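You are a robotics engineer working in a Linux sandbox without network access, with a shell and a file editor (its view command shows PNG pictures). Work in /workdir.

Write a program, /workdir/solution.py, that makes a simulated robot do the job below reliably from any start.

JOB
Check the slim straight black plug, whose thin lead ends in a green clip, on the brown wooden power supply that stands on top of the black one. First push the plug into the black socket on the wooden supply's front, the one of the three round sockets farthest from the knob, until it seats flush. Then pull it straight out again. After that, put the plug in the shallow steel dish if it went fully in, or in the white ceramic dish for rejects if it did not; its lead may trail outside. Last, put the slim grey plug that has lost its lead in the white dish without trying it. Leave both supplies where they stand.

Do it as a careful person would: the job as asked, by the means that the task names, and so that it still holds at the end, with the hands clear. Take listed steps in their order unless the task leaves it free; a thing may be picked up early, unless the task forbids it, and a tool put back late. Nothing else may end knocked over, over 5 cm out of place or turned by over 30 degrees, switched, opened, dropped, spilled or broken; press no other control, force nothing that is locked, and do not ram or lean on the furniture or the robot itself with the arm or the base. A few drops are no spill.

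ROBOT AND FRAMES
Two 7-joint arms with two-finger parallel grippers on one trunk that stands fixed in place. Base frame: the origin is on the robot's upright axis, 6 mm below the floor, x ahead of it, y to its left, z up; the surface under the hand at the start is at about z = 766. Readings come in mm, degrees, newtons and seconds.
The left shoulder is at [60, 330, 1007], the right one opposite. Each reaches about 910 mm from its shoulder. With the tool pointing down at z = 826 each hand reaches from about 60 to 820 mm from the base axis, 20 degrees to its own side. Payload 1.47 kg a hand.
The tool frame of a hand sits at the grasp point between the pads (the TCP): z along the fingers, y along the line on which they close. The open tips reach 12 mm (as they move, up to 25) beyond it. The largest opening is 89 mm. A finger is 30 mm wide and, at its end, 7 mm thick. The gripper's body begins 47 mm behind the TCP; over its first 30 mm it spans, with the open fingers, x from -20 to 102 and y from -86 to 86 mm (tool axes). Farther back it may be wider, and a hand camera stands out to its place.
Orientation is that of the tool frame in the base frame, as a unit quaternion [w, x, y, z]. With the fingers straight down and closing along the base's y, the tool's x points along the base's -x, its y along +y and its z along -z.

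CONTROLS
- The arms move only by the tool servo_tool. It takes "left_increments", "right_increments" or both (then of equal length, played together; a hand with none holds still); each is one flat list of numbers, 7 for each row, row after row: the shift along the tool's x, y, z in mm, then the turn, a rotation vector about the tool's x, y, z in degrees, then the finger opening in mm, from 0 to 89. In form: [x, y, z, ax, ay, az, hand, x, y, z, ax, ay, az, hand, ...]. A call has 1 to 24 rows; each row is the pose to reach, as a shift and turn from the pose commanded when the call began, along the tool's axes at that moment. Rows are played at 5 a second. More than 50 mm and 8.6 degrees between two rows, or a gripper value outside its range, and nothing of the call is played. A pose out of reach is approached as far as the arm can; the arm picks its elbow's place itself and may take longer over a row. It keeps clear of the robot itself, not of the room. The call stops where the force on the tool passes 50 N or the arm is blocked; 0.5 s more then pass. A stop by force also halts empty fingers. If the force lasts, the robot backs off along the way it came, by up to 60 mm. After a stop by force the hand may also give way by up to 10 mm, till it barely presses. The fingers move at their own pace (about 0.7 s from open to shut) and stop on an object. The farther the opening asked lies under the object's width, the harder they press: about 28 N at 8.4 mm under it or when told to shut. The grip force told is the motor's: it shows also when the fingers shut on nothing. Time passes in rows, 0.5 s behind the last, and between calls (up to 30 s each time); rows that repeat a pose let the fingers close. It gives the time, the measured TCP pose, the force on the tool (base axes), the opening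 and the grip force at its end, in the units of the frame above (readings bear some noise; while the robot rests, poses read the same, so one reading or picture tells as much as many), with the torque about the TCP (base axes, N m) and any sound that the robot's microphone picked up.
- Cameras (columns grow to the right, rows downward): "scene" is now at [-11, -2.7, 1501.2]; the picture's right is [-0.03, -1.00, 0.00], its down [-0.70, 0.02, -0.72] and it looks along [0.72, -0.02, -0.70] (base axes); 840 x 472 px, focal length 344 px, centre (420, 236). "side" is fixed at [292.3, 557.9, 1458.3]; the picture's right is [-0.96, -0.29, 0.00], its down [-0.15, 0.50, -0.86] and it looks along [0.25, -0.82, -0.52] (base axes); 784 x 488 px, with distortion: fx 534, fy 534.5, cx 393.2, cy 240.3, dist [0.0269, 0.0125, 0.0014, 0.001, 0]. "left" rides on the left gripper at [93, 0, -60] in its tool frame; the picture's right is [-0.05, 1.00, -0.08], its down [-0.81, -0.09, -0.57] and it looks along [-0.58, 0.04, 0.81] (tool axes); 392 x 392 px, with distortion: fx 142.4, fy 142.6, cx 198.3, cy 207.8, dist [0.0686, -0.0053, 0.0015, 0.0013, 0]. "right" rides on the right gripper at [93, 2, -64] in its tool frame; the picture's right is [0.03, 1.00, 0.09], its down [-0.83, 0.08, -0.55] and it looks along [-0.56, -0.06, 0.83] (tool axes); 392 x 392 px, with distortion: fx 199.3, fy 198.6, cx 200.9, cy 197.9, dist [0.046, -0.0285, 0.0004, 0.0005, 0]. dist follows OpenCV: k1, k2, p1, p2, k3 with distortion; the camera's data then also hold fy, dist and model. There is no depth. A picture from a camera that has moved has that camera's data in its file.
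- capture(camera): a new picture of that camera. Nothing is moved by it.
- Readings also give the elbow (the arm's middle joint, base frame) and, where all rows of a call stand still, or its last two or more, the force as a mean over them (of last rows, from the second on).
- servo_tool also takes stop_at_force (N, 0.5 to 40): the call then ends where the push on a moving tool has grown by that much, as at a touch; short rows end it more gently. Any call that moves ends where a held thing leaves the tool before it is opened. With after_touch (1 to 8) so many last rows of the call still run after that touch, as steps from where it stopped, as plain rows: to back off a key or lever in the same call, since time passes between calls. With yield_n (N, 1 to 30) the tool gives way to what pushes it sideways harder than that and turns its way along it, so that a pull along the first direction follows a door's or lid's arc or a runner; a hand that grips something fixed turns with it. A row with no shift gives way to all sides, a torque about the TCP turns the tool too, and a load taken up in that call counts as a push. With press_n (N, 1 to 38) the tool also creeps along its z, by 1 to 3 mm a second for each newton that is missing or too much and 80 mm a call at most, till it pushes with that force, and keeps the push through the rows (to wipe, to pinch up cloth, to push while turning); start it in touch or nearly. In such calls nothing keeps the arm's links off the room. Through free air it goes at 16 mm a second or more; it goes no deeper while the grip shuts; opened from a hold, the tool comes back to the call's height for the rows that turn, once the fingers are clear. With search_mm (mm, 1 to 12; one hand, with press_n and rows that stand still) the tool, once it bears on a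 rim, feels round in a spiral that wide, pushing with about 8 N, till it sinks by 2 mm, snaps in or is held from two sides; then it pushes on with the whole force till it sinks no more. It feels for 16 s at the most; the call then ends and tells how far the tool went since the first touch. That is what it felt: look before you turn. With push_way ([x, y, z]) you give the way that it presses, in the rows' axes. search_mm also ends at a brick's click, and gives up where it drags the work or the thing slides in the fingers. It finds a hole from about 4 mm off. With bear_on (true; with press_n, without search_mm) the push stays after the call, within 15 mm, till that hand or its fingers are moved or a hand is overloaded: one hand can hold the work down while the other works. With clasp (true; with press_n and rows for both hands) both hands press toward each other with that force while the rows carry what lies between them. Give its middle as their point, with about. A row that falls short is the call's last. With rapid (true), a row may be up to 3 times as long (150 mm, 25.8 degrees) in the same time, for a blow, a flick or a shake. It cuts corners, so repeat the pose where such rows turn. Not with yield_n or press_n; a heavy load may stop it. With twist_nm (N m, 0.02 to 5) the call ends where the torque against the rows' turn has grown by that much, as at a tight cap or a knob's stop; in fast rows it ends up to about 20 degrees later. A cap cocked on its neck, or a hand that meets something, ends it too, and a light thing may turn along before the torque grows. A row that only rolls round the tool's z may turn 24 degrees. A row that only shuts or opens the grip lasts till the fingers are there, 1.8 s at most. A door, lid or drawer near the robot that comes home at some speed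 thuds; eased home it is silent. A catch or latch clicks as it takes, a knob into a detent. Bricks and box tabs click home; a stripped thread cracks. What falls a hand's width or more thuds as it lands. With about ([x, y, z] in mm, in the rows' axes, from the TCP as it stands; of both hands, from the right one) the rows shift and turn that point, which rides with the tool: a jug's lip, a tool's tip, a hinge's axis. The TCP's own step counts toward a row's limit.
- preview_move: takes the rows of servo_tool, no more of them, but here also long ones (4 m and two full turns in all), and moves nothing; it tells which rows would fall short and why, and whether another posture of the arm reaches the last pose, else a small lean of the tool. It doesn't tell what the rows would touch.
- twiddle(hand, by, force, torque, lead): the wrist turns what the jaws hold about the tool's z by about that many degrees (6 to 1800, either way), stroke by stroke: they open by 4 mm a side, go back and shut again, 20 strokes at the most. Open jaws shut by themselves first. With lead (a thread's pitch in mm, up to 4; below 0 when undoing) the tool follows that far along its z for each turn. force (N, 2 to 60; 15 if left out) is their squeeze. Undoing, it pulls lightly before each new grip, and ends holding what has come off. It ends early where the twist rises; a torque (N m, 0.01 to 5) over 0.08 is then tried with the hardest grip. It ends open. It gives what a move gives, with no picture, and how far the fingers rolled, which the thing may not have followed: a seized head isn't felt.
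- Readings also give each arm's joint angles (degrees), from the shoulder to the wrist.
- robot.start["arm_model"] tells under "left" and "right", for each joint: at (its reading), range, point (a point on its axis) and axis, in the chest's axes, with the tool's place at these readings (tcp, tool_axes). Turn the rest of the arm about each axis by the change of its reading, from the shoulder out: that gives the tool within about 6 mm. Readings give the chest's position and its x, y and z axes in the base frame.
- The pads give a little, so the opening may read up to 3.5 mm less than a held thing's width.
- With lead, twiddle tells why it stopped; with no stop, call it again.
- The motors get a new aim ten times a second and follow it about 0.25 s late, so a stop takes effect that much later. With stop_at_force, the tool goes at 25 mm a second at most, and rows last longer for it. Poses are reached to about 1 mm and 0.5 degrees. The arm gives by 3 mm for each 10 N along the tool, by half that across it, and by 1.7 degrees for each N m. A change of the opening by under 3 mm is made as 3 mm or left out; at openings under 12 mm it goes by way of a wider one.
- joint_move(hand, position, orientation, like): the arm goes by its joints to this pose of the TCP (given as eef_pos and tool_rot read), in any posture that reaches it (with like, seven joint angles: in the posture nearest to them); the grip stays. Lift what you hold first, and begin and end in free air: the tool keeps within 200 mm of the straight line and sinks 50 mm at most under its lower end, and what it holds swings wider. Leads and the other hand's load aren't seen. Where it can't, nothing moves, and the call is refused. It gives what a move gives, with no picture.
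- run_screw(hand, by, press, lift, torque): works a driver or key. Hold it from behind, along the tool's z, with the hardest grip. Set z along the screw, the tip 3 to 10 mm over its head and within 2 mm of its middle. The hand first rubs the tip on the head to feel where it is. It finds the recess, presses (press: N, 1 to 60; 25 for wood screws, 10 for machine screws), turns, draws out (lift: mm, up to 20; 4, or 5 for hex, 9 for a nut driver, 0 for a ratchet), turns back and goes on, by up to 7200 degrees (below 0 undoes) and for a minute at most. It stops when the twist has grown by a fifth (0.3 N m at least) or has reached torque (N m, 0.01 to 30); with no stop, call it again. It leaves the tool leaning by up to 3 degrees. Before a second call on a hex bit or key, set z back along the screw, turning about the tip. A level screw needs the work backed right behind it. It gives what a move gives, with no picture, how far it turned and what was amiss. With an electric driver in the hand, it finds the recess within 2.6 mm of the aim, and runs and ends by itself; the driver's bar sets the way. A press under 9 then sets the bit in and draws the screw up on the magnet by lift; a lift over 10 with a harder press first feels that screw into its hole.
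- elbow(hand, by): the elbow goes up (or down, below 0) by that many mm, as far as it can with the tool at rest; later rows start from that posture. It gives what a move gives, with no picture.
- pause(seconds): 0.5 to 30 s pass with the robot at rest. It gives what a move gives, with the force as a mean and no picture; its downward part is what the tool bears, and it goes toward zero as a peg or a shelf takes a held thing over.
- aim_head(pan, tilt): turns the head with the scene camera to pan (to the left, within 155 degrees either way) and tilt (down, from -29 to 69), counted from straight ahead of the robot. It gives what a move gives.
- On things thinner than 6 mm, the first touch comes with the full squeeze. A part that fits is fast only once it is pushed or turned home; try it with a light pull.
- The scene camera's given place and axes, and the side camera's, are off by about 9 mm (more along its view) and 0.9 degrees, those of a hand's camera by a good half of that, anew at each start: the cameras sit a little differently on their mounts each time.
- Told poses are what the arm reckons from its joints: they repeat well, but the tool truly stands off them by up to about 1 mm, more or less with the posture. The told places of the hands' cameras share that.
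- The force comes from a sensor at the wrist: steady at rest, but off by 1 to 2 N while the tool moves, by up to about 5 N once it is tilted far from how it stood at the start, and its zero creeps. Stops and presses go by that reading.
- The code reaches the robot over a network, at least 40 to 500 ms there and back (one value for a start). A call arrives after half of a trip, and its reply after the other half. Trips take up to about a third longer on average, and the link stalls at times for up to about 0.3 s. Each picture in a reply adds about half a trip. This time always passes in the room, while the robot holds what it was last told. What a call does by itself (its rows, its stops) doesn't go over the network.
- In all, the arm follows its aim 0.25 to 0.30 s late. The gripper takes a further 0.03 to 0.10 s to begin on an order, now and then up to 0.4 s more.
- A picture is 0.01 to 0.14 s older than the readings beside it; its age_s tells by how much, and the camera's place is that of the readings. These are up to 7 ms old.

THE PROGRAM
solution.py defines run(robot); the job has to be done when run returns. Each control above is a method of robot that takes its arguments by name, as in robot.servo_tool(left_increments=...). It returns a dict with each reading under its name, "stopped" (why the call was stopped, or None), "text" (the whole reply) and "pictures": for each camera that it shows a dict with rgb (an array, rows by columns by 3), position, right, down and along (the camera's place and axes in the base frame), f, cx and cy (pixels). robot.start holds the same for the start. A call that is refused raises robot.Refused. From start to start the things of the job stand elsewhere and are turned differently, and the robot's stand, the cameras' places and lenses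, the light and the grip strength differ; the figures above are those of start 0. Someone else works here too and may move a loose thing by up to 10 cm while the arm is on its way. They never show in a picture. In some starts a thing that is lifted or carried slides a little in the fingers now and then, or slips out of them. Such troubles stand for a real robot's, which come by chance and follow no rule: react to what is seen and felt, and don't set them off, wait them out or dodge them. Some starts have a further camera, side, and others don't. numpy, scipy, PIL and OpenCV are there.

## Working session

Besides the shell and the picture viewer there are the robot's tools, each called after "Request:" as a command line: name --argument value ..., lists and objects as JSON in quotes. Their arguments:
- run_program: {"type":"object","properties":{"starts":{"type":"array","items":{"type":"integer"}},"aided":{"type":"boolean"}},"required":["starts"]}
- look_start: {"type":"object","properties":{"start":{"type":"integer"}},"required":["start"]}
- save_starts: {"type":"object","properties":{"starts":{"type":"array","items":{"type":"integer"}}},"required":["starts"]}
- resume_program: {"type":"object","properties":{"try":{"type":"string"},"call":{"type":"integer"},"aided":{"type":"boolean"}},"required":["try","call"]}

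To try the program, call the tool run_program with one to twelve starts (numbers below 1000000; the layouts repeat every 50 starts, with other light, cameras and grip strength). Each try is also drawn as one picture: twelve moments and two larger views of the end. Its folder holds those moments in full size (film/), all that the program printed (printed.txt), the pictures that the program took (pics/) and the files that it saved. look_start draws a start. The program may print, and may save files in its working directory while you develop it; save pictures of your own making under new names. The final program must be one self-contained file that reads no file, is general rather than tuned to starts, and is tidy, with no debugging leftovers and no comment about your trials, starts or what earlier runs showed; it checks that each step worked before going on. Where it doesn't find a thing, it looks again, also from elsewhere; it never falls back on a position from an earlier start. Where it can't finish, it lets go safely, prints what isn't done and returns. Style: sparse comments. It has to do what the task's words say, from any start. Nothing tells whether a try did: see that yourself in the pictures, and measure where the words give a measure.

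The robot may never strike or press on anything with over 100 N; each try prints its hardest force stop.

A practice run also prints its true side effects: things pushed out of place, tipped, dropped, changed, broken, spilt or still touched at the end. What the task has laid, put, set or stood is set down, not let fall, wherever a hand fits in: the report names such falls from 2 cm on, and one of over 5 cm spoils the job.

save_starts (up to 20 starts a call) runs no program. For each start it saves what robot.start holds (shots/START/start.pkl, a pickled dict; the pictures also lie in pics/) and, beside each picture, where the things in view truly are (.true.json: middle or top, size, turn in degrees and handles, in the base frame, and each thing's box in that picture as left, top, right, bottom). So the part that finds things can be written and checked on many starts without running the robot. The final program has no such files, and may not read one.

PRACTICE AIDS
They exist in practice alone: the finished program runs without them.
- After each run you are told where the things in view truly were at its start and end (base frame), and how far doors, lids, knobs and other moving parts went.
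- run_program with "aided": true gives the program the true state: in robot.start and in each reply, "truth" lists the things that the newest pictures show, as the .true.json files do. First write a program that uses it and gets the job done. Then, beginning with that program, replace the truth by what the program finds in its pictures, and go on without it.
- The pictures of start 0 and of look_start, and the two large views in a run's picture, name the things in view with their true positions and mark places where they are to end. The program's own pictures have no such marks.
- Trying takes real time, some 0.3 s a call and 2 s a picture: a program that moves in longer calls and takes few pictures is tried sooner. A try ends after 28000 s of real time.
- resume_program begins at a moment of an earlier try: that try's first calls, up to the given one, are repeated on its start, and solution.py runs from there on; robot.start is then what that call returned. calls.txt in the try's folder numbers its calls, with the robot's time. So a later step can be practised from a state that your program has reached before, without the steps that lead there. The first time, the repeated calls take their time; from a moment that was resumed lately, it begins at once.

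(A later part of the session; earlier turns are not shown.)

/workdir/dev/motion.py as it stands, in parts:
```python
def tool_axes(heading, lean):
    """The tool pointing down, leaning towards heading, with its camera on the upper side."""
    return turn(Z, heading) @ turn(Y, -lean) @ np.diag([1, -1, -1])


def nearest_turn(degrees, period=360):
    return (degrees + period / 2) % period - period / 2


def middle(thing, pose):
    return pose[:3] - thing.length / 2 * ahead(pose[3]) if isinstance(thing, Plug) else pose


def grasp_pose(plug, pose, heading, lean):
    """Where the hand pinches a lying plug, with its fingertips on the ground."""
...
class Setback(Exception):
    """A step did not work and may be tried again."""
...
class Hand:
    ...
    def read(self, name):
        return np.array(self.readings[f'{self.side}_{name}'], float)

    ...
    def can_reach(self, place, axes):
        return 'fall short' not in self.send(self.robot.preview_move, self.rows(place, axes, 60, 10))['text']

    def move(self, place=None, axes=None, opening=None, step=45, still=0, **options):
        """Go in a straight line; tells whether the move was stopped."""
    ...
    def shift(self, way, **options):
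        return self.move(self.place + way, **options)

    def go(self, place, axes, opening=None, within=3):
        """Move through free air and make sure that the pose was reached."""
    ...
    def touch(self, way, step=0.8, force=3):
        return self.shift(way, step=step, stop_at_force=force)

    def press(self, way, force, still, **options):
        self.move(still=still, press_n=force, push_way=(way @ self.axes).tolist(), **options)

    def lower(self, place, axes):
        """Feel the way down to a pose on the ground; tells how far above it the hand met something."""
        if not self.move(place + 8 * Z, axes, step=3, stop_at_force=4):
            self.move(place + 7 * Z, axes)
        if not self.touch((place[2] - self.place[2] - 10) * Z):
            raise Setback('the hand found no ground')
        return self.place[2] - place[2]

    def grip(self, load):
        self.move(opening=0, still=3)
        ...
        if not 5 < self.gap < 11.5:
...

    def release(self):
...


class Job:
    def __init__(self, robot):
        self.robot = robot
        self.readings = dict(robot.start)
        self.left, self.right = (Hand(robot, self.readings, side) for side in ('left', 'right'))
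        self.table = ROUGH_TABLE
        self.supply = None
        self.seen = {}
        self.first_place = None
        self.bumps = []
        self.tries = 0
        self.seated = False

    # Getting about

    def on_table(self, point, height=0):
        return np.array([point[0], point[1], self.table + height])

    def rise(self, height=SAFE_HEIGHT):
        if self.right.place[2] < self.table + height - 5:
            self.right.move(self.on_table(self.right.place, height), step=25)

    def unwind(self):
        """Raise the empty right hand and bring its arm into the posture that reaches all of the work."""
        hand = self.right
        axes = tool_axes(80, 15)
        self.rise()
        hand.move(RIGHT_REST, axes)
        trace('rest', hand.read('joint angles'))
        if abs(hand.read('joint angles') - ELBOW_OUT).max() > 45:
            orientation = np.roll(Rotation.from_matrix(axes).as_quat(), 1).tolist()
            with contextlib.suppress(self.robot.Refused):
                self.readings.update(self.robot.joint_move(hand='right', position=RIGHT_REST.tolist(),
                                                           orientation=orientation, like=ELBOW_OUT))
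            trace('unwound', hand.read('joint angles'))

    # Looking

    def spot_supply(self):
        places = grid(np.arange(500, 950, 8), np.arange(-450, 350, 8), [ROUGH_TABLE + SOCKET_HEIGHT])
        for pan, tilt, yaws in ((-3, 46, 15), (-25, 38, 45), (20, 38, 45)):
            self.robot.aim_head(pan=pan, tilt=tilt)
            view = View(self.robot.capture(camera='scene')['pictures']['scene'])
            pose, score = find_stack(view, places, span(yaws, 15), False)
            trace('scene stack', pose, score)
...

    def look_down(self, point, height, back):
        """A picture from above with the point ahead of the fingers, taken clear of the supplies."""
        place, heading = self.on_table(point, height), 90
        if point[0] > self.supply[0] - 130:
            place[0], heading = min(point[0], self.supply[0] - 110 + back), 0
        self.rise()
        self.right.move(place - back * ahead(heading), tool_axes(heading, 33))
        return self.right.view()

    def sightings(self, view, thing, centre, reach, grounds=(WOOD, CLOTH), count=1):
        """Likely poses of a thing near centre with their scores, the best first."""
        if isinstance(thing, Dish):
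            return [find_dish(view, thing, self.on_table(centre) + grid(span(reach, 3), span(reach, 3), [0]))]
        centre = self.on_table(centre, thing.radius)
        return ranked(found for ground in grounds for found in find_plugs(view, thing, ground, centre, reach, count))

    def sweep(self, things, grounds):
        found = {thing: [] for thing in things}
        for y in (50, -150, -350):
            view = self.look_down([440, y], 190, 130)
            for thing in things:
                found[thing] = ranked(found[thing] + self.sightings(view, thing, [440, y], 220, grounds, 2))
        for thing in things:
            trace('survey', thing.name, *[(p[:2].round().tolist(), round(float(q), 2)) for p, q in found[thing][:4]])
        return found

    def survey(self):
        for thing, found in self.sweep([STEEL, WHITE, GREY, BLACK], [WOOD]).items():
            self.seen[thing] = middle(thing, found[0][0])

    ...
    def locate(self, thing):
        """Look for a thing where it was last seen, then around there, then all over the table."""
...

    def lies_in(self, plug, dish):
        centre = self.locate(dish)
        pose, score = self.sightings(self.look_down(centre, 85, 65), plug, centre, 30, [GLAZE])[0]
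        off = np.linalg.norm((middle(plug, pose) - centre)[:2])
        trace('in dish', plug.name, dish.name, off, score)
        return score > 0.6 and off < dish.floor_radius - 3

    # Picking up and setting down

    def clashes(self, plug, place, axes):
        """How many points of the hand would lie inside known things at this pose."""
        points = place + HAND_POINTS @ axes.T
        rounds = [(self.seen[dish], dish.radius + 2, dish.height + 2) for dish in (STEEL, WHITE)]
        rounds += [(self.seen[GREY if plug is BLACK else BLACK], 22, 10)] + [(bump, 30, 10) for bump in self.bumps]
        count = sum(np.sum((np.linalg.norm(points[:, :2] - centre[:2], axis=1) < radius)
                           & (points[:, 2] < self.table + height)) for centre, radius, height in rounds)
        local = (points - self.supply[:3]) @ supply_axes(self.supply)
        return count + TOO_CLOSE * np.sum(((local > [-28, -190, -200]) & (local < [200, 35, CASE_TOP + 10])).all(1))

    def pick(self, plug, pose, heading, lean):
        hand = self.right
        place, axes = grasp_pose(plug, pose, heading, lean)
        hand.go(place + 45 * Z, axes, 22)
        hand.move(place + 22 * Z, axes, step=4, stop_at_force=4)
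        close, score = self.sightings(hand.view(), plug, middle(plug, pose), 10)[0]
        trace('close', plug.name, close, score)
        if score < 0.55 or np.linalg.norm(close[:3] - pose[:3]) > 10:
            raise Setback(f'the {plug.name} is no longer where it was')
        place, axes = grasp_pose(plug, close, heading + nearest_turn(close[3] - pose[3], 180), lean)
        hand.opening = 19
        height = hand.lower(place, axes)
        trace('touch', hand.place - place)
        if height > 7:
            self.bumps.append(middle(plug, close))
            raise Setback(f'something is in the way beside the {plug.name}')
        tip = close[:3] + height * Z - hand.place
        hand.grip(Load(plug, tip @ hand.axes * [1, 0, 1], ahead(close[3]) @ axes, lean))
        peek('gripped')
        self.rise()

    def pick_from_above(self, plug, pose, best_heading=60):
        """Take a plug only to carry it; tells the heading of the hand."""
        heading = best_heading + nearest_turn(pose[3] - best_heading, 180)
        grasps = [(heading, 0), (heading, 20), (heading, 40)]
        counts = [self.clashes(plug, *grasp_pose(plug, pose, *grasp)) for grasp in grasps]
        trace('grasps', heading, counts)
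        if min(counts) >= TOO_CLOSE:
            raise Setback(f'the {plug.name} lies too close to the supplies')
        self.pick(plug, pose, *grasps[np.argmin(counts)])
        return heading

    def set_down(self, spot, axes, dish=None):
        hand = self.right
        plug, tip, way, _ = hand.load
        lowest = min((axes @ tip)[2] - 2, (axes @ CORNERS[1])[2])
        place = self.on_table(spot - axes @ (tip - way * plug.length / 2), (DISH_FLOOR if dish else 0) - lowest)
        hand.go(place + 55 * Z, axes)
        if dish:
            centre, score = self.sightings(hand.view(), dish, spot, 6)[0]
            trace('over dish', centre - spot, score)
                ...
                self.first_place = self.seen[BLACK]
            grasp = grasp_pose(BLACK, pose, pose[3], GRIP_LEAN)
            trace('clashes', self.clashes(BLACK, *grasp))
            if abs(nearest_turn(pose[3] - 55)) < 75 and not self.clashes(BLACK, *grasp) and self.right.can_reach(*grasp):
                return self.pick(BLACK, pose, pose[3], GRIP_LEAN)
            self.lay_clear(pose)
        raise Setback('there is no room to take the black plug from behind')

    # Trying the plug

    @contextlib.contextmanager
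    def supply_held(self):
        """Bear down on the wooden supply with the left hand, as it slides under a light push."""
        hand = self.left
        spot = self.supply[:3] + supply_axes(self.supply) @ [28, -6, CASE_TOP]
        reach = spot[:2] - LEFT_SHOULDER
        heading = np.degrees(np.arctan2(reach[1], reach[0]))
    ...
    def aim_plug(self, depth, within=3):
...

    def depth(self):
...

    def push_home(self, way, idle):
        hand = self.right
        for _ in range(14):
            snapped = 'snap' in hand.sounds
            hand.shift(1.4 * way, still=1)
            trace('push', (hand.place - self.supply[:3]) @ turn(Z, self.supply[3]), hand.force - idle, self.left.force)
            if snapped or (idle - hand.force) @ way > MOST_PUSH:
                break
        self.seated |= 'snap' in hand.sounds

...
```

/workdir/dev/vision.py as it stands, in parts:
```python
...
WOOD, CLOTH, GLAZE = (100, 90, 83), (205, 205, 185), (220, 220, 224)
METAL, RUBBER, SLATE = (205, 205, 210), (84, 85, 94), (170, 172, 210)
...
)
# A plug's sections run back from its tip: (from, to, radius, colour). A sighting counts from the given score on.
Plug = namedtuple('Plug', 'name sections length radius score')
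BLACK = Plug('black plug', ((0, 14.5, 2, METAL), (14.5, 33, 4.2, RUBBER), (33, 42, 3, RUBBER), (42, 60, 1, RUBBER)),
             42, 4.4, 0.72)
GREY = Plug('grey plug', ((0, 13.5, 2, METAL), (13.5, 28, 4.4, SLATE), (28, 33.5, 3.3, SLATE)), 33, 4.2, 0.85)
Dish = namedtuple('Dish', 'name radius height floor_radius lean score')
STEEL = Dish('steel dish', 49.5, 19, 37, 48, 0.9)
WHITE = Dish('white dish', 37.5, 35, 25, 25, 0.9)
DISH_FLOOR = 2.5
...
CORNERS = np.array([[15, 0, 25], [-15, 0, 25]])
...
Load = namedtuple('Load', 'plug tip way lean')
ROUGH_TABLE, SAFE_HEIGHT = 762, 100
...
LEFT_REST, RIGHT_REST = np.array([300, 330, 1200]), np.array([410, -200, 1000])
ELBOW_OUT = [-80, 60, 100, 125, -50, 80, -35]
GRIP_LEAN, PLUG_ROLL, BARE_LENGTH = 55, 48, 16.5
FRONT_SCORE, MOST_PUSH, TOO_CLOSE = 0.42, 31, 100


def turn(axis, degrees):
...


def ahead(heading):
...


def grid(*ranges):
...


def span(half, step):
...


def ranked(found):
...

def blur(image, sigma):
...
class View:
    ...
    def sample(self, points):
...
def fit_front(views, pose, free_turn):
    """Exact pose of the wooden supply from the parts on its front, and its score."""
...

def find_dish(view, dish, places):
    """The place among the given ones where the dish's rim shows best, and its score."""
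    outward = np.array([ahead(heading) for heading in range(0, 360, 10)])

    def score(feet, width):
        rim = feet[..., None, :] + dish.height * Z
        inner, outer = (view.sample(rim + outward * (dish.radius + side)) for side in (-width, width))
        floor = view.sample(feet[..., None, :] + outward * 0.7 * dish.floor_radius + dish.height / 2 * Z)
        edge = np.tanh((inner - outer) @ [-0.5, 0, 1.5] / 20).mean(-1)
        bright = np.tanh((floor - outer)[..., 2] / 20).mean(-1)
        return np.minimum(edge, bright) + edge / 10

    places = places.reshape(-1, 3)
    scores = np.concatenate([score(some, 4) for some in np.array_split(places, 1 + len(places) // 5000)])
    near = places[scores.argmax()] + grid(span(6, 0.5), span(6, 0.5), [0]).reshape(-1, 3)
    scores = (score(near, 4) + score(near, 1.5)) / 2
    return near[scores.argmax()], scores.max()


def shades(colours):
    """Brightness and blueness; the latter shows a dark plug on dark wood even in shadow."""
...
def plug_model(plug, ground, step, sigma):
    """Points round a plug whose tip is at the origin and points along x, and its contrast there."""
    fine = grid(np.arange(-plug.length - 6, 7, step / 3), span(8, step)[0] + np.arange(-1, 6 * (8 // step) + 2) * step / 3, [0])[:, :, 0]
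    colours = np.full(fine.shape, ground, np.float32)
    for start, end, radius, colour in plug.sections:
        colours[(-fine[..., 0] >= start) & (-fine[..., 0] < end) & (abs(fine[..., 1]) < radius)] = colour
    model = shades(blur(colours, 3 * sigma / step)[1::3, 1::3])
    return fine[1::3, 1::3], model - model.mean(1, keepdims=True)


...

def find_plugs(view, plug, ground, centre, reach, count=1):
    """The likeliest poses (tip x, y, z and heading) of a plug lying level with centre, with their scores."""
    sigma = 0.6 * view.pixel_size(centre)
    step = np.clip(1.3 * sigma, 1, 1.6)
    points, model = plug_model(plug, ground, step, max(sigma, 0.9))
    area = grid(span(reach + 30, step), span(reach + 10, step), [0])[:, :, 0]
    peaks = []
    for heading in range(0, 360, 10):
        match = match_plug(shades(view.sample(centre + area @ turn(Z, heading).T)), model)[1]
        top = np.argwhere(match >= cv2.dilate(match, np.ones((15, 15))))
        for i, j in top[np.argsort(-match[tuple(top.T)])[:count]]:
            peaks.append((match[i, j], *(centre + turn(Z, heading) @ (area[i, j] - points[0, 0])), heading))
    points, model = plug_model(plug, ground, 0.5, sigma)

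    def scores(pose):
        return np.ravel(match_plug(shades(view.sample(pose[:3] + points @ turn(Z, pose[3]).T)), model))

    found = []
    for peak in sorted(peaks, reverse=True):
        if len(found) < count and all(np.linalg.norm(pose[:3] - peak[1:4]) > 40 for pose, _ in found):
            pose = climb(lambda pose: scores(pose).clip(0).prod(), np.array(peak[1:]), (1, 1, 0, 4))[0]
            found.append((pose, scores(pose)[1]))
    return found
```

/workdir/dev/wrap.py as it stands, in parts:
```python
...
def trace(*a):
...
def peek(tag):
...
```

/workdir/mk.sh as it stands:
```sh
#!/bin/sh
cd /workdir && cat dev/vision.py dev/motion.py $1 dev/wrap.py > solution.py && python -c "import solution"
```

```bash
cd /workdir/dev; python - <<'EOF'
import re
v=open('vision.py').read()
def rep(s,a,b):
    assert s.count(a)==1,(s.count(a),a)
    return s.replace(a,b)
v=rep(v,'''# A plug's sections run back from its tip: (from, to, radius, colour). A sighting counts from the given score on.
Plug = namedtuple('Plug', 'name sections length radius score')
BLACK = Plug('black plug', ((0, 14.5, 2, METAL), (14.5, 33, 4.2, RUBBER), (33, 42, 3, RUBBER), (42, 60, 1, RUBBER)),
             42, 4.4, 0.72)
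GREY = Plug('grey plug', ((0, 13.5, 2, METAL), (13.5, 28, 4.4, SLATE), (28, 33.5, 3.3, SLATE)), 33, 4.2, 0.85)
''','''# A plug's sections run back from its tip: (from, to, radius, colour). A sighting counts from the given score on.
# Its tint weighs brightness and blueness, so that the plug stands out by more than 1 from a dish.
Plug = namedtuple('Plug', 'name length radius score tint sections')
BLACK = Plug('black plug', 42, 4.4, 0.72, (-1 / 55, 0),
             ((0, 14.5, 2, METAL), (14.5, 33, 4.2, RUBBER), (33, 42, 3, RUBBER), (42, 60, 1, RUBBER)))
GREY = Plug('grey plug', 33, 4.2, 0.85, (0, 1 / 17),
            ((0, 13.5, 2, METAL), (13.5, 28, 4.4, SLATE), (28, 33.5, 3.3, SLATE)))
''')
v=rep(v,'''FRONT_SCORE, MOST_PUSH, TOO_CLOSE = 0.42, 31, 100
''','''FRONT_SCORE, MOST_PUSH, TOO_CLOSE = 0.42, 31, 100
ALL_ROUND = range(0, 360, 10)
''')
v=rep(v,'''def find_dish(view, dish, places):
    """The place among the given ones where the dish's rim shows best, and its score."""
    outward = np.array([ahead(heading) for heading in range(0, 360, 10)])
''','''def find_dish(view, dish, places, headings):
    """The place among the given ones where the dish's rim shows best at these headings, and its score."""
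    outward = np.array([ahead(heading) for heading in headings])
''')
v=rep(v,'''    fine = grid(np.arange(-plug.length - 6, 7, step / 3), span(8, step)[0] + np.arange(-1, 6 * (8 // step) + 2) * step / 3, [0])[:, :, 0]
''','''    across = np.ravel(span(8, step)[:, None] + np.array([-1, 0, 1]) * step / 3)
    fine = grid(np.arange(-plug.length - 6, 7, step / 3), across, [0])[:, :, 0]
''')
v=rep(v,'def find_plugs(view, plug, ground, centre, reach, count=1):','def find_plugs(view, plug, ground, centre, reach, headings, count):')
v=rep(v,'''    for heading in range(0, 360, 10):
        match =''','''    for heading in headings:
        match =''')
open('vision.py','w').write(v)

m=open('motion.py').read()
head=m[:m.index('class Job:')]
head=rep(head,'''def middle(thing, pose):''','''def facing(point):
    """A heading of the right hand over this point at which its arm stays clear of the trunk."""
    return np.clip(90 + (380 - point[0]) / 5, 90, 120)


def middle(thing, pose):''')
job='''class Job:
    def __init__(self, robot):
        self.robot = robot
        self.readings = dict(robot.start)
        self.left, self.right = (Hand(robot, self.readings, side) for side in ('left', 'right'))
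        self.table = ROUGH_TABLE
        self.supply = None
        self.seen = {}
        self.taken_from = {}
        self.bumps = []
        self.tries = 0
        self.seated = False

    # Getting about

    def on_table(self, point, height=0):
        return np.array([point[0], point[1], self.table + height])

    def rise(self, height=SAFE_HEIGHT):
        if self.right.place[2] < self.table + height - 5:
            self.right.move(self.on_table(self.right.place, height), step=25)

    def unwind(self):
        """Raise the empty right hand and bring its arm into the posture that reaches all of the work."""
        hand = self.right
        axes = tool_axes(80, 15)
        self.rise()
        hand.move(RIGHT_REST, axes)
        trace('rest', hand.read('joint angles'))
        if abs(hand.read('joint angles') - ELBOW_OUT).max() > 45:
            orientation = np.roll(Rotation.from_matrix(axes).as_quat(), 1).tolist()
            with contextlib.suppress(self.robot.Refused):
                self.readings.update(self.robot.joint_move(hand='right', position=RIGHT_REST.tolist(),
                                                           orientation=orientation, like=ELBOW_OUT))
            trace('unwound', hand.read('joint angles'))

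'''
job+=m[m.index('    # Looking'):m.index('    def look_down')]
job+='''    def look_down(self, point, height, back):
        """A picture from above with the point ahead of the fingers, taken clear of the supplies."""
        place, heading = self.on_table(point, height), facing(point)
        if point[0] > self.supply[0] - 130:
            place[0], heading = min(point[0], self.supply[0] - 110 + back), 0
        self.rise()
        self.right.move(place - back * ahead(heading), tool_axes(heading, 33))
        return self.right.view()

    def sightings(self, view, thing, centre, reach, headings=ALL_ROUND, grounds=(WOOD, CLOTH), count=1):
        """Likely poses of a thing near centre with their scores, the best first."""
        if isinstance(thing, Dish):
            places = self.on_table(centre) + grid(span(reach, 3), span(reach, 3), [0])
            return [find_dish(view, thing, places, headings)]
        centre = self.on_table(centre, thing.radius)
        return ranked(found for ground in grounds
                      for found in find_plugs(view, thing, ground, centre, reach, headings, count))

    def sweep(self, things, grounds):
        found = {thing: [] for thing in things}
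        for y in (50, -150, -350):
            view = self.look_down([440, y], 190, 130)
            for thing in things:
                found[thing] = ranked(found[thing] + self.sightings(view, thing, [440, y], 220, ALL_ROUND, grounds, 2))
        for thing in things:
            trace('survey', thing.name, *[(p[:2].round().tolist(), round(float(q), 2)) for p, q in found[thing][:4]])
        return found

'''
job+=m[m.index('    def survey'):m.index('    def lies_in')]
job+='''    def lies_in(self, plug, dish):
        centre = self.on_table(self.locate(dish), DISH_FLOOR + plug.radius)
        area = grid(span(dish.radius, 1), span(dish.radius, 1), [0])[:, :, 0]
        seen = blur(shades(self.look_down(centre, 85, 65).sample(centre + area)), 2.5) @ plug.tint
        floor = seen[np.linalg.norm(area, axis=-1) < dish.floor_radius - 5]
        trace('in dish', plug.name, dish.name, floor.max() - np.median(floor))
        return floor.max() - np.median(floor) > 1

    # Picking up and setting down

'''
job+=m[m.index('    def clashes'):m.index('    def pick(')]
job+='''    def pick(self, plug, pose, heading, lean):
        hand = self.right
        place, axes = grasp_pose(plug, pose, heading, lean)
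        hand.go(place + 45 * Z, axes, 22)
        hand.move(place + 22 * Z, axes, step=4, stop_at_force=4)
        close, score = self.sightings(hand.view(), plug, middle(plug, pose), 6, [pose[3]])[0]
        trace('close', plug.name, close - pose, score)
        if score < 0.45 or np.linalg.norm(close[:3] - pose[:3]) > 7 or abs(close[3] - pose[3]) > 8:
            raise Setback(f'the {plug.name} is no longer where it was')
        place, axes = grasp_pose(plug, close, heading + close[3] - pose[3], lean)
        hand.opening = 19
        height = hand.lower(place, axes)
        trace('touch', hand.place - place)
        if height > 7:
            self.bumps.append(middle(plug, close))
            raise Setback(f'something is in the way beside the {plug.name}')
        tip = close[:3] + height * Z - hand.place
        hand.grip(Load(plug, tip @ hand.axes * [1, 0, 1], ahead(close[3]) @ axes, lean))
        self.taken_from.setdefault(plug, middle(plug, close))
        peek('gripped')
        self.rise()

    def pick_from_above(self, plug, pose, best_heading):
        """Take a plug only to carry it; tells the heading of the hand."""
        off = nearest_turn(pose[3] - best_heading, 180)
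        offs = [off] if abs(off) < 60 else [off, off - np.sign(off) * 180]
        grasps = [(best_heading + off, lean) for off in offs for lean in (0, 20, 40)]
        counts = {grasp: self.clashes(plug, *grasp_pose(plug, pose, *grasp)) for grasp in grasps}
        trace('grasps', counts)
        for grasp in sorted(grasps, key=counts.get):
            if counts[grasp] < TOO_CLOSE and self.right.can_reach(*grasp_pose(plug, pose, *grasp)):
                self.pick(plug, pose, *grasp)
                return grasp[0]
        raise Setback(f'the hand cannot get at the {plug.name}')

    def set_down(self, spot, heading, dish=None):
        hand = self.right
        plug, tip, way, lean = hand.load
        axes = tool_axes(heading, min(lean, dish.lean) if dish else lean)
        lowest = min((axes @ tip)[2] - 2, (axes @ CORNERS[1])[2])
        place = self.on_table(spot - axes @ (tip - way * plug.length / 2), (DISH_FLOOR if dish else 0) - lowest)
        self.seen[plug] = spot
        hand.go(place + 55 * Z, axes)
        if dish:
            hand.move(place + (dish.height + 6) * Z, axes, step=4, stop_at_force=4)
            centre, score = self.sightings(hand.view(), dish, spot, 6, heading + span(100, 10))[0]
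            trace('over dish', centre - spot, score)
            if score < 0.5 or np.linalg.norm(centre - spot) > 8:
                raise Setback(f'the {dish.name} is no longer where it was')
        peek('over')
        if hand.lower(place, axes) > 25:
            raise Setback(f'something is in the way under the {plug.name}')
        trace('set down', hand.place - place)
        hand.release()
        self.rise()

    def lay_down(self, heading=90):
        """Lay the held plug on the table where the leaning hand has room to take it from behind."""
        plug = self.right.load.plug

        def cost(spot):
            tips = [spot + plug.length / 2 * ahead(heading) + side * X for side in (-12, 12)]
            count = sum(self.clashes(plug, *grasp_pose(plug, tip, heading, GRIP_LEAN)) for tip in tips)
            return count, np.linalg.norm(spot - self.taken_from[plug])

        spots = self.taken_from[plug] + grid(np.arange(-60, 31, 15), span(60, 15), [0]).reshape(-1, 3)
        self.rise()
        self.set_down(min(spots, key=cost), heading)

    def take_black(self):
        """Get the black plug into the fingers so that its pin stands out ahead of them."""
        hand = self.right
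        if hand.load and hand.load.lean == GRIP_LEAN:
            return
        if hand.load:
            self.lay_down()
        for _ in range(4):
            self.unwind()
            pose = self.locate(BLACK)
            grasp = grasp_pose(BLACK, pose, pose[3], GRIP_LEAN)
            trace('clashes', self.clashes(BLACK, *grasp))
            if abs(nearest_turn(pose[3] - 55)) < 75 and not self.clashes(BLACK, *grasp) and hand.can_reach(*grasp):
                self.pick(BLACK, pose, pose[3], GRIP_LEAN)
                return
            spin = np.clip(nearest_turn(80 - pose[3]), -90, 90)
            self.lay_down(self.pick_from_above(BLACK, pose, 45 - spin / 2) + spin)
        raise Setback('there is no room to take the black plug from behind')

'''
job+=m[m.index('    # Trying the plug'):m.index('    def push_home')]
job+='''    def feed(self, distance, idle):
        """Step along the socket's axis, giving way to sideways forces; tells the push on the socket."""
        hand, way = self.right, ahead(self.supply[3])
        sideways = np.cross(np.cross(way, hand.force - idle), way)
        hand.shift(distance * way + 0.25 * sideways * (np.linalg.norm(sideways) > 1), still=1)
        trace('feed', distance, (hand.place + hand.axes @ hand.load.tip - self.supply[:3]) @ turn(Z, self.supply[3]), hand.force - idle, self.left.force)
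        return (idle - hand.force) @ way

    def push_in(self, idle):
        hand, way = self.right, ahead(self.supply[3])
        hand.touch(19 * way)
        trace('in', self.depth(), hand.force - idle)
        for options in ({}, dict(search_mm=5)):
            if self.depth() < PIN_INSIDE:
                hand.press(way, 8, 5, **options)
                trace('search', options, self.depth(), hand.force - idle)
        if self.depth() < PIN_INSIDE:
            return
        for _ in range(20):
            snapped = 'snap' in hand.sounds
            if self.feed(1.4, idle) > MOST_PUSH or snapped:
                break
        peek('pushed')

    def pull_out(self, idle):
        hand = self.right
        load, place, inside = hand.load, hand.place, self.depth() > PIN_INSIDE
        for _ in range(40):
            try:
                if self.depth() < -12:
                    return
                self.feed(-3 if self.depth() > 2 else -7, idle)
            except Slipped:
                if not inside or 'pop' in hand.sounds:
                    raise
                hand.move(place, step=2, stop_at_force=4)
                hand.grip(load)
        raise Setback('the black plug does not come out')

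    def plug_and_unplug(self):
        hand = self.right
        clear, views = hand.place, [hand.view()]
        hand.sounds = ''
        try:
            peek('carried')
            self.aim_plug(-24)
            pose, score = fit_front(views + [hand.view()], self.supply, False)
            trace('refit', pose, score)
            if score < FRONT_SCORE:
                raise Setback('the sockets are no longer where they were')
            self.supply = pose
            self.aim_plug(-7, within=0.5)
            idle = hand.force
            self.push_in(idle)
            self.pull_out(idle)
            self.tries += 1
        finally:
            self.seated |= 'snap' in hand.sounds or 'pop' in hand.sounds
            hand.move(clear, step=10)

    def try_black(self):
        hand = self.right
        while not self.seated and self.tries < MOST_TRIES:
            self.take_black()
            self.rise(170)
            self.aim_plug(-70)
            with self.supply_held():
                self.plug_and_unplug()
            hand.move(hand.place - 75 * ahead(self.supply[3]) + 20 * Z, tool_axes(45, 10))
            trace('turned down', hand.read('joint angles'))
            if not self.seated and self.tries < MOST_TRIES:
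                trace('NOT SEATED')
                self.lay_down()
        print('The black plug went fully in.' if self.seated else 'The black plug did not go fully in.')

    # Sorting

    def sort(self, plug):
        dish = STEEL if plug is BLACK and self.seated else WHITE
        if not self.right.load:
            self.unwind()
            if plug in self.taken_from and self.lies_in(plug, dish):
                return
            pose = self.locate(plug)
            self.pick_from_above(plug, pose, facing(pose) - 30)
        spot = self.locate(dish)
        self.set_down(spot, facing(spot), dish)
        if not self.lies_in(plug, dish):
            raise Setback(f'the {plug.name} is not in the {dish.name}')

    def check_dishes(self):
        self.sort(BLACK)
        self.sort(GREY)

    def withdraw(self):
        if self.right.load:
            self.lay_down()
        self.rise(220)

    def persist(self, step):
        """Run a step, again after each setback; tells whether it was done in the end."""
        for _ in range(6):
            try:
                step()
                return True
            except (Setback, self.robot.Refused) as trouble:
                print('Setback:', trouble)
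                trace('SETBACK', trouble)
        return False


def run(robot):
    job = Job(robot)
    steps = [('find the socket', job.find_supply),
             ('find the plugs and the dishes', job.survey),
             ('push the black plug in and pull it out', job.try_black),
             ('put the black plug in its dish', lambda: job.sort(BLACK)),
             ('put the grey plug in the white dish', lambda: job.sort(GREY)),
             ('see that both plugs are still in their dishes', job.check_dishes)]
    while steps and job.persist(steps[0][1]):
        steps.pop(0)
    if not job.persist(job.withdraw):
        steps.append(('let go and move clear', None))
    print('Not done: ' + '; '.join(name for name, _ in steps) + '.' if steps else 'Done.')
'''
open('motion.py','w').write(head+job)
v=open('vision.py').read()
v=rep(v,'''GRIP_LEAN, PLUG_ROLL, BARE_LENGTH = 55, 48, 16.5
FRONT_SCORE, MOST_PUSH, TOO_CLOSE = 0.42, 31, 100
''','''GRIP_LEAN, PLUG_ROLL, BARE_LENGTH, PIN_INSIDE = 55, 48, 16.5, 6
FRONT_SCORE, MOST_PUSH, MOST_TRIES, TOO_CLOSE = 0.42, 31, 3, 100
''')
open('vision.py','w').write(v)
EOF
cd ..; ./mk.sh
```

```text
(no output)
```

Request:
run_program --starts '[1,10,13,14,15,17,18,19]' --aided true

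```text
start 1: the program ran to its end; ended at 196 s after 133 calls; force stops 0; side effects: none; picture: runs/018_start1/film.png
truly, at the start (base frame, mm): straight black plug middle [497.0, -40.0, 771.0], turned 2.0 degrees; wooden power supply middle [832.0, -73.0, 940.0], turned -91.0 degrees; steel parts dish middle [413.0, -182.0, 776.0], turned 144.0 degrees; straight grey plug middle [446.0, 43.0, 770.0], turned -82.0 degrees; white solvent dish middle [289.0, 146.0, 784.0], turned -94.0 degrees
truly, at the end (base frame, mm): straight black plug middle [409.0, -183.0, 775.0], turned 7.0 degrees; wooden power supply middle [833.0, -73.0, 940.0], turned -91.0 degrees; steel parts dish middle [413.0, -182.0, 776.0], turned 144.0 degrees; straight grey plug middle [289.0, 146.0, 774.0], turned 19.0 degrees; white solvent dish middle [290.0, 146.0, 784.0], turned -94.0 degrees; flux tub middle [570.0, -8.0, 783.0], turned -135.0 degrees; thin green-clip lead middle [471.0, -170.0, 775.0]; test pin lead middle [591.0, 194.0, 768.0]; yellow test pin middle [548.0, 290.0, 770.0], turned 151.0 degrees; usb test socket middle [559.0, 317.0, 770.0], turned 175.0 degrees; black crocodile clip middle [596.0, 288.0, 770.0], turned -144.0 degrees; green test clip middle [429.0, -256.0, 771.0], turned -136.0 degrees; lead junction block middle [675.0, 136.0, 772.0], turned 114.0 degrees; black supply lead middle [692.0, 52.0, 770.0]; usb test lead middle [653.0, 266.0, 777.0]; red supply lead middle [696.0, 28.0, 771.0]
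truly, parts that move: wooden supply switch turns from -12 (shut) to 12 (open) degrees: -12 at the start, -12 to -12 on the way, -12 at the end; wooden supply knob turns from -135 (shut) to 135 (open) degrees: -135 at the start, -135 to -135 on the way, -135 at the end; voltage knob turns from -135 (shut) to 135 (open) degrees: -135 at the start, -135 to -135 on the way, -135 at the end; iron temperature wheel turns from -125 (shut) to 125 (open) degrees: 25 at the start, 25 to 25 on the way, 25 at the end; dc supply switch turns from -12 (shut) to 12 (open) degrees: -12 at the start, -12 to -12 on the way, -12 at the end; nipper handle turns from 0 (shut) to 30 (open) degrees: 29.8 at the start, 29.8 to 29.8 on the way, 29.8 at the end; tweezer leaf turns from 0 (shut) to 3 (open) degrees: 3.2 at the start, 3.2 to 3.2 on the way, 3.2 at the end
The black plug went fully in.
Done.

start 10: the program ran to its end; ended at 188 s after 131 calls; force stops 0; side effects: none; picture: runs/018_start10/film.png
truly, at the start (base frame, mm): straight black plug middle [508.0, -49.0, 762.0], turned -3.0 degrees; wooden power supply middle [839.0, -115.0, 932.0], turned -96.0 degrees; steel parts dish middle [396.0, -234.0, 768.0], turned 164.0 degrees; straight grey plug middle [438.0, 38.0, 762.0], turned -91.0 degrees; white solvent dish middle [298.0, 135.0, 775.0], turned -98.0 degrees
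truly, at the end (base frame, mm): straight black plug middle [395.0, -234.0, 767.0], turned 4.0 degrees; wooden power supply middle [839.0, -115.0, 932.0], turned -96.0 degrees; steel parts dish middle [396.0, -233.0, 768.0], turned 164.0 degrees; straight grey plug middle [297.0, 136.0, 766.0], turned 16.0 degrees; white solvent dish middle [298.0, 136.0, 775.0], turned -98.0 degrees; green test clip middle [377.0, -189.0, 763.0], turned -150.0 degrees; test pin lead middle [624.0, 175.0, 760.0]; flux tub middle [611.0, -91.0, 774.0], turned -130.0 degrees; yellow test pin middle [591.0, 274.0, 762.0], turned 146.0 degrees; thin green-clip lead middle [437.0, -250.0, 764.0]; usb test socket middle [605.0, 300.0, 762.0], turned 170.0 degrees; black crocodile clip middle [639.0, 267.0, 762.0], turned -149.0 degrees; lead junction block middle [703.0, 108.0, 764.0], turned 109.0 degrees
truly, parts that move: wooden supply switch turns from -12 (shut) to 12 (open) degrees: -12 at the start, -12 to -12 on the way, -12 at the end; wooden supply knob turns from -135 (shut) to 135 (open) degrees: -135 at the start, -135 to -135 on the way, -135 at the end; voltage knob turns from -135 (shut) to 135 (open) degrees: -135 at the start, -135 to -135 on the way, -135 at the end; iron temperature wheel turns from -125 (shut) to 125 (open) degrees: 25 at the start, 25 to 25 on the way, 25 at the end; dc supply switch turns from -12 (shut) to 12 (open) degrees: -12 at the start, -12 to -12 on the way, -12 at the end; nipper handle turns from 0 (shut) to 30 (open) degrees: 29.8 at the start, 29.8 to 29.8 on the way, 29.8 at the end; tweezer leaf turns from 0 (shut) to 3 (open) degrees: 3.2 at the start, 3.2 to 3.2 on the way, 3.2 at the end
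The black plug went fully in.
Done.

start 13: the program ran to its end; ended at 221 s after 148 calls; force stops 0; side effects: none; picture: runs/018_start13/film.png
truly, at the start (base frame, mm): straight black plug middle [498.0, -69.0, 756.0], turned 0.0 degrees; wooden power supply middle [831.0, -116.0, 925.0], turned -93.0 degrees; steel parts dish middle [342.0, -37.0, 761.0], turned -116.0 degrees; straight grey plug middle [433.0, 28.0, 756.0], turned -81.0 degrees; white solvent dish middle [448.0, 116.0, 769.0], turned 169.0 degrees
truly, at the end (base frame, mm): straight black plug middle [340.0, -38.0, 760.0], turned 12.0 degrees; wooden power supply middle [832.0, -117.0, 925.0], turned -93.0 degrees; steel parts dish middle [342.0, -37.0, 761.0], turned -116.0 degrees; straight grey plug middle [450.0, 117.0, 760.0], turned -180.0 degrees; white solvent dish middle [448.0, 116.0, 769.0], turned 169.0 degrees; thin green-clip lead middle [450.0, -128.0, 756.0]; test pin lead middle [602.0, 161.0, 753.0]; flux tub middle [638.0, -51.0, 768.0], turned -95.0 degrees; lead junction block middle [684.0, 99.0, 757.0], turned 112.0 degrees; yellow test pin middle [563.0, 259.0, 755.0], turned 149.0 degrees; black supply lead middle [696.0, 14.0, 756.0]; red supply lead middle [699.0, -9.0, 757.0]; black crocodile clip middle [611.0, 254.0, 756.0], turned -146.0 degrees; usb test socket middle [576.0, 285.0, 755.0], turned 173.0 degrees; usb test lead middle [667.0, 230.0, 762.0]; wooden supply switch middle [739.0, -152.0, 940.0], turned to -12.0 degrees (shut -12.0, open 12.0)
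truly, parts that move: wooden supply switch turns from -12 (shut) to 12 (open) degrees: -12 at the start, -12 to -12 on the way, -12 at the end; wooden supply knob turns from -135 (shut) to 135 (open) degrees: -135 at the start, -135 to -135 on the way, -135 at the end; iron temperature wheel turns from -125 (shut) to 125 (open) degrees: 25 at the start, 25 to 25 on the way, 25 at the end; voltage knob turns from -135 (shut) to 135 (open) degrees: -135 at the start, -135 to -135 on the way, -135 at the end; dc supply switch turns from -12 (shut) to 12 (open) degrees: -12 at the start, -12 to -12 on the way, -12 at the end; nipper handle turns from 0 (shut) to 30 (open) degrees: 29.8 at the start, 29.8 to 29.8 on the way, 29.8 at the end
The black plug went fully in.
Setback: the grey plug is no longer where it was
Done.

start 14: the program ran to its end; ended at 200 s after 129 calls; force stops 0; side effects: none; picture: runs/018_start14/film.png
truly, at the start (base frame, mm): straight black plug middle [474.0, -17.0, 770.0], turned 0.0 degrees; wooden power supply middle [804.0, -63.0, 939.0], turned -90.0 degrees; steel parts dish middle [285.0, -63.0, 775.0], turned 37.0 degrees; straight grey plug middle [404.0, 76.0, 769.0], turned -88.0 degrees; white solvent dish middle [365.0, 147.0, 782.0], turned -96.0 degrees
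truly, at the end (base frame, mm): straight black plug middle [284.0, -65.0, 774.0], turned 22.0 degrees; wooden power supply middle [805.0, -63.0, 939.0], turned -90.0 degrees; steel parts dish middle [285.0, -63.0, 775.0], turned 37.0 degrees; straight grey plug middle [366.0, 147.0, 773.0], turned 3.0 degrees; white solvent dish middle [365.0, 147.0, 782.0], turned -96.0 degrees; thin green-clip lead middle [408.0, -106.0, 770.0]; flux tub middle [544.0, -39.0, 782.0], turned -51.0 degrees; test pin lead middle [577.0, 213.0, 767.0]; yellow test pin middle [537.0, 311.0, 769.0], turned 149.0 degrees; lead junction block middle [659.0, 151.0, 771.0], turned 112.0 degrees; black supply lead middle [672.0, 66.0, 769.0]; red supply lead middle [675.0, 43.0, 770.0]; green test clip middle [384.0, -230.0, 770.0], turned -142.0 degrees; usb test socket middle [550.0, 337.0, 769.0], turned 173.0 degrees; iron temperature wheel middle [627.0, -115.0, 784.0], turned to 25.0 degrees (shut -125.0, open 125.0); black crocodile clip middle [586.0, 306.0, 769.0], turned -146.0 degrees
truly, parts that move: wooden supply switch turns from -12 (shut) to 12 (open) degrees: -12 at the start, -12 to -12 on the way, -12 at the end; wooden supply knob turns from -135 (shut) to 135 (open) degrees: -135 at the start, -135 to -135 on the way, -135 at the end; iron temperature wheel turns from -125 (shut) to 125 (open) degrees: 25 at the start, 25 to 25 on the way, 25 at the end; voltage knob turns from -135 (shut) to 135 (open) degrees: -135 at the start, -135 to -135 on the way, -135 at the end; dc supply switch turns from -12 (shut) to 12 (open) degrees: -12 at the start, -12 to -12 on the way, -12 at the end; nipper handle turns from 0 (shut) to 30 (open) degrees: 29.8 at the start, 29.8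 to 29.8 on the way, 29.8 at the end; tweezer leaf turns from 0 (shut) to 3 (open) degrees: 3.2 at the start, 3.2 to 3.2 on the way, 3.2 at the end
The black plug went fully in.
Done.

start 15: the program ran to its end; ended at 215 s after 131 calls; force stops 0; side effects: none; picture: runs/018_start15/film.png
truly, at the start (base frame, mm): straight black plug middle [536.0, -33.0, 758.0], turned 3.0 degrees; wooden power supply middle [869.0, -61.0, 927.0], turned -87.0 degrees; steel parts dish middle [451.0, -169.0, 763.0], turned -29.0 degrees; straight grey plug middle [462.0, 46.0, 757.0], turned -107.0 degrees; white solvent dish middle [329.0, -50.0, 770.0], turned -25.0 degrees
truly, at the end (base frame, mm): straight black plug middle [449.0, -167.0, 762.0], turned 18.0 degrees; wooden power supply middle [869.0, -61.0, 927.0], turned -87.0 degrees; steel parts dish middle [451.0, -169.0, 763.0], turned -29.0 degrees; straight grey plug middle [331.0, -49.0, 761.0], turned 11.0 degrees; white solvent dish middle [329.0, -50.0, 770.0], turned -24.0 degrees; green test clip middle [462.0, -253.0, 758.0], turned -127.0 degrees; thin green-clip lead middle [532.0, -200.0, 764.0]; flux tub middle [604.0, -2.0, 770.0], turned -47.0 degrees; transistor heat sink middle [390.0, -453.0, 756.0], turned -33.0 degrees; wooden supply switch middle [780.0, -106.0, 942.0], turned to -12.0 degrees (shut -12.0, open 12.0); wooden supply knob middle [778.0, -109.0, 914.0], turned to -135.0 degrees (shut -135.0, open 135.0)
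truly, parts that move: wooden supply switch turns from -12 (shut) to 12 (open) degrees: -12 at the start, -12 to -12 on the way, -12 at the end; wooden supply knob turns from -135 (shut) to 135 (open) degrees: -135 at the start, -135 to -135 on the way, -135 at the end; voltage knob turns from -135 (shut) to 135 (open) degrees: -135 at the start, -135 to -135 on the way, -135 at the end; iron temperature wheel turns from -125 (shut) to 125 (open) degrees: 25 at the start, 25 to 25 on the way, 25 at the end; dc supply switch turns from -12 (shut) to 12 (open) degrees: -12 at the start, -12 to -12 on the way, -12 at the end; nipper handle turns from 0 (shut) to 30 (open) degrees: 29.8 at the start, 29.8 to 29.8 on the way, 29.8 at the end; tweezer leaf turns from 0 (shut) to 3 (open) degrees: 3.2 at the start, 3.2 to 3.2 on the way, 3.2 at the end
The black plug went fully in.
Done.

start 17: the program ran to its end; ended at 191 s after 133 calls; force stops 0; side effects: none; picture: runs/018_start17/film.png
truly, at the start (base frame, mm): straight black plug middle [547.0, -80.0, 773.0], turned -1.0 degrees; wooden power supply middle [877.0, -129.0, 942.0], turned -91.0 degrees; steel parts dish middle [453.0, -124.0, 778.0], turned -27.0 degrees; straight grey plug middle [496.0, 5.0, 773.0], turned -87.0 degrees; white solvent dish middle [383.0, 31.0, 786.0], turned 111.0 degrees
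truly, at the end (base frame, mm): straight black plug middle [452.0, -125.0, 777.0], turned 3.0 degrees; wooden power supply middle [877.0, -129.0, 942.0], turned -90.0 degrees; steel parts dish middle [453.0, -124.0, 778.0], turned -27.0 degrees; straight grey plug middle [382.0, 31.0, 777.0], turned 0.0 degrees; white solvent dish middle [383.0, 31.0, 786.0], turned 111.0 degrees; thin green-clip lead middle [527.0, -178.0, 774.0]; green test clip middle [456.0, -291.0, 773.0], turned -142.0 degrees; flux tub middle [672.0, -58.0, 785.0], turned -80.0 degrees; test pin lead middle [652.0, 149.0, 770.0]; iron temperature wheel middle [699.0, -179.0, 787.0], turned to 25.0 degrees (shut -125.0, open 125.0); black supply lead middle [745.0, 1.0, 773.0]; yellow test pin middle [614.0, 247.0, 772.0], turned 148.0 degrees; red supply lead middle [748.0, -22.0, 774.0]; wooden supply switch middle [785.0, -168.0, 957.0], turned to -12.0 degrees (shut -12.0, open 12.0); wooden supply knob middle [783.0, -171.0, 929.0], turned to -135.0 degrees (shut -135.0, open 135.0); lead junction block middle [734.0, 87.0, 774.0], turned 111.0 degrees
truly, parts that move: wooden supply switch turns from -12 (shut) to 12 (open) degrees: -12 at the start, -12 to -12 on the way, -12 at the end; wooden supply knob turns from -135 (shut) to 135 (open) degrees: -135 at the start, -135 to -135 on the way, -135 at the end; voltage knob turns from -135 (shut) to 135 (open) degrees: -135 at the start, -135 to -135 on the way, -135 at the end; iron temperature wheel turns from -125 (shut) to 125 (open) degrees: 25 at the start, 25 to 25 on the way, 25 at the end; dc supply switch turns from -12 (shut) to 12 (open) degrees: -12 at the start, -12 to -12 on the way, -12 at the end; nipper handle turns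 from 0 (shut) to 30 (open) degrees: 29.8 at the start, 29.8 to 29.8 on the way, 29.8 at the end; tweezer leaf turns from 0 (shut) to 3 (open) degrees: 3.2 at the start, 3.2 to 3.2 on the way, 3.2 at the end
The black plug went fully in.
Done.

start 18: the program ran to its end; ended at 195 s after 138 calls; force stops 0; side effects: none; picture: runs/018_start18/film.png
truly, at the start (base frame, mm): straight black plug middle [479.0, 0.0, 756.0], turned 2.0 degrees; wooden power supply middle [814.0, -33.0, 925.0], turned -91.0 degrees; steel parts dish middle [449.0, -198.0, 761.0], turned -78.0 degrees; straight grey plug middle [426.0, 78.0, 755.0], turned -79.0 degrees; white solvent dish middle [294.0, 13.0, 768.0], turned 163.0 degrees
truly, at the end (base frame, mm): straight black plug middle [448.0, -199.0, 760.0], turned 3.0 degrees; wooden power supply middle [816.0, -33.0, 925.0], turned -91.0 degrees; steel parts dish middle [450.0, -198.0, 761.0], turned -78.0 degrees; straight grey plug middle [293.0, 14.0, 759.0], turned 17.0 degrees; white solvent dish middle [294.0, 13.0, 768.0], turned 163.0 degrees; green test clip middle [394.0, -201.0, 756.0], turned -127.0 degrees; thin green-clip lead middle [472.0, -206.0, 756.0]; iron temperature wheel middle [636.0, -91.0, 770.0], turned to 25.0 degrees (shut -125.0, open 125.0); flux tub middle [640.0, 8.0, 768.0], turned -137.0 degrees; wooden supply switch middle [725.0, -73.0, 940.0], turned to -12.0 degrees (shut -12.0, open 12.0); wooden supply knob middle [723.0, -75.0, 912.0], turned to -135.0 degrees (shut -135.0, open 135.0); soldering iron middle [696.0, -90.0, 763.0], turned 3.0 degrees; red supply lead middle [677.0, 69.0, 756.0]; voltage knob middle [720.0, -59.0, 802.0], turned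 to -135.0 degrees (shut -135.0, open 135.0); test pin lead middle [572.0, 235.0, 753.0]; black supply lead middle [673.0, 92.0, 755.0]
truly, parts that move: wooden supply switch turns from -12 (shut) to 12 (open) degrees: -12 at the start, -12 to -12 on the way, -12 at the end; wooden supply knob turns from -135 (shut) to 135 (open) degrees: -135 at the start, -135 to -135 on the way, -135 at the end; voltage knob turns from -135 (shut) to 135 (open) degrees: -135 at the start, -135 to -135 on the way, -135 at the end; dc supply switch turns from -12 (shut) to 12 (open) degrees: -12 at the start, -12 to -12 on the way, -12 at the end; iron temperature wheel turns from -125 (shut) to 125 (open) degrees: 25 at the start, 25 to 25 on the way, 25 at the end; tweezer leaf turns from 0 (shut) to 3 (open) degrees: 3.2 at the start, 3.2 to 3.2 on the way, 3.2 at the end; nipper handle turns from 0 (shut) to 30 (open) degrees: 29.8 at the start, 29.8 to 29.8 on the way, 29.8 at the end
The black plug went fully in.
Done.

start 19: the program ran to its end; ended at 217 s after 142 calls; force stops 0; side effects: none; picture: runs/018_start19/film.png
truly, at the start (base frame, mm): straight black plug middle [535.0, -150.0, 774.0], turned -7.0 degrees; wooden power supply middle [858.0, -233.0, 943.0], turned -97.0 degrees; steel parts dish middle [417.0, -398.0, 779.0], turned 174.0 degrees; straight grey plug middle [493.0, -61.0, 773.0], turned -109.0 degrees; white solvent dish middle [423.0, -38.0, 787.0], turned 77.0 degrees
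truly, at the end (base frame, mm): straight black plug middle [415.0, -399.0, 778.0], turned 7.0 degrees; wooden power supply middle [858.0, -233.0, 943.0], turned -97.0 degrees; steel parts dish middle [417.0, -398.0, 779.0], turned 174.0 degrees; straight grey plug middle [423.0, -37.0, 777.0], turned -180.0 degrees; white solvent dish middle [423.0, -38.0, 787.0], turned 77.0 degrees; green test clip middle [412.0, -336.0, 774.0], turned -146.0 degrees; flux tub middle [666.0, -144.0, 786.0], turned -64.0 degrees; iron temperature wheel middle [676.0, -265.0, 788.0], turned to 25.0 degrees (shut -125.0, open 125.0); thin green-clip lead middle [471.0, -396.0, 776.0]; test pin lead middle [663.0, 67.0, 771.0]; wooden supply switch middle [763.0, -262.0, 958.0], turned to -12.0 degrees (shut -12.0, open 12.0); wooden supply knob middle [760.0, -265.0, 930.0], turned to -135.0 degrees (shut -135.0, open 135.0); red supply lead middle [741.0, -114.0, 774.0]; black supply lead middle [741.0, -90.0, 773.0]; lead junction block middle [738.0, -4.0, 775.0], turned 106.0 degrees; angled black plug middle [770.0, -184.0, 783.0], turned -97.0 degrees
truly, parts that move: wooden supply switch turns from -12 (shut) to 12 (open) degrees: -12 at the start, -12 to -12 on the way, -12 at the end; wooden supply knob turns from -135 (shut) to 135 (open) degrees: -135 at the start, -135 to -135 on the way, -135 at the end; voltage knob turns from -135 (shut) to 135 (open) degrees: -135 at the start, -135 to -135 on the way, -135 at the end; iron temperature wheel turns from -125 (shut) to 125 (open) degrees: 25 at the start, 25 to 25 on the way, 25 at the end; dc supply switch turns from -12 (shut) to 12 (open) degrees: -12 at the start, -12 to -12 on the way, -12 at the end; tweezer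 leaf turns from 0 (shut) to 3 (open) degrees: 3.2 at the start, 3.2 to 3.2 on the way, 3.2 at the end; nipper handle turns from 0 (shut) to 30 (open) degrees: 29.8 at the start, 29.8 to 29.8 on the way, 29.8 at the end
The black plug went fully in.
Setback: the grey plug is no longer where it was
Done.
```

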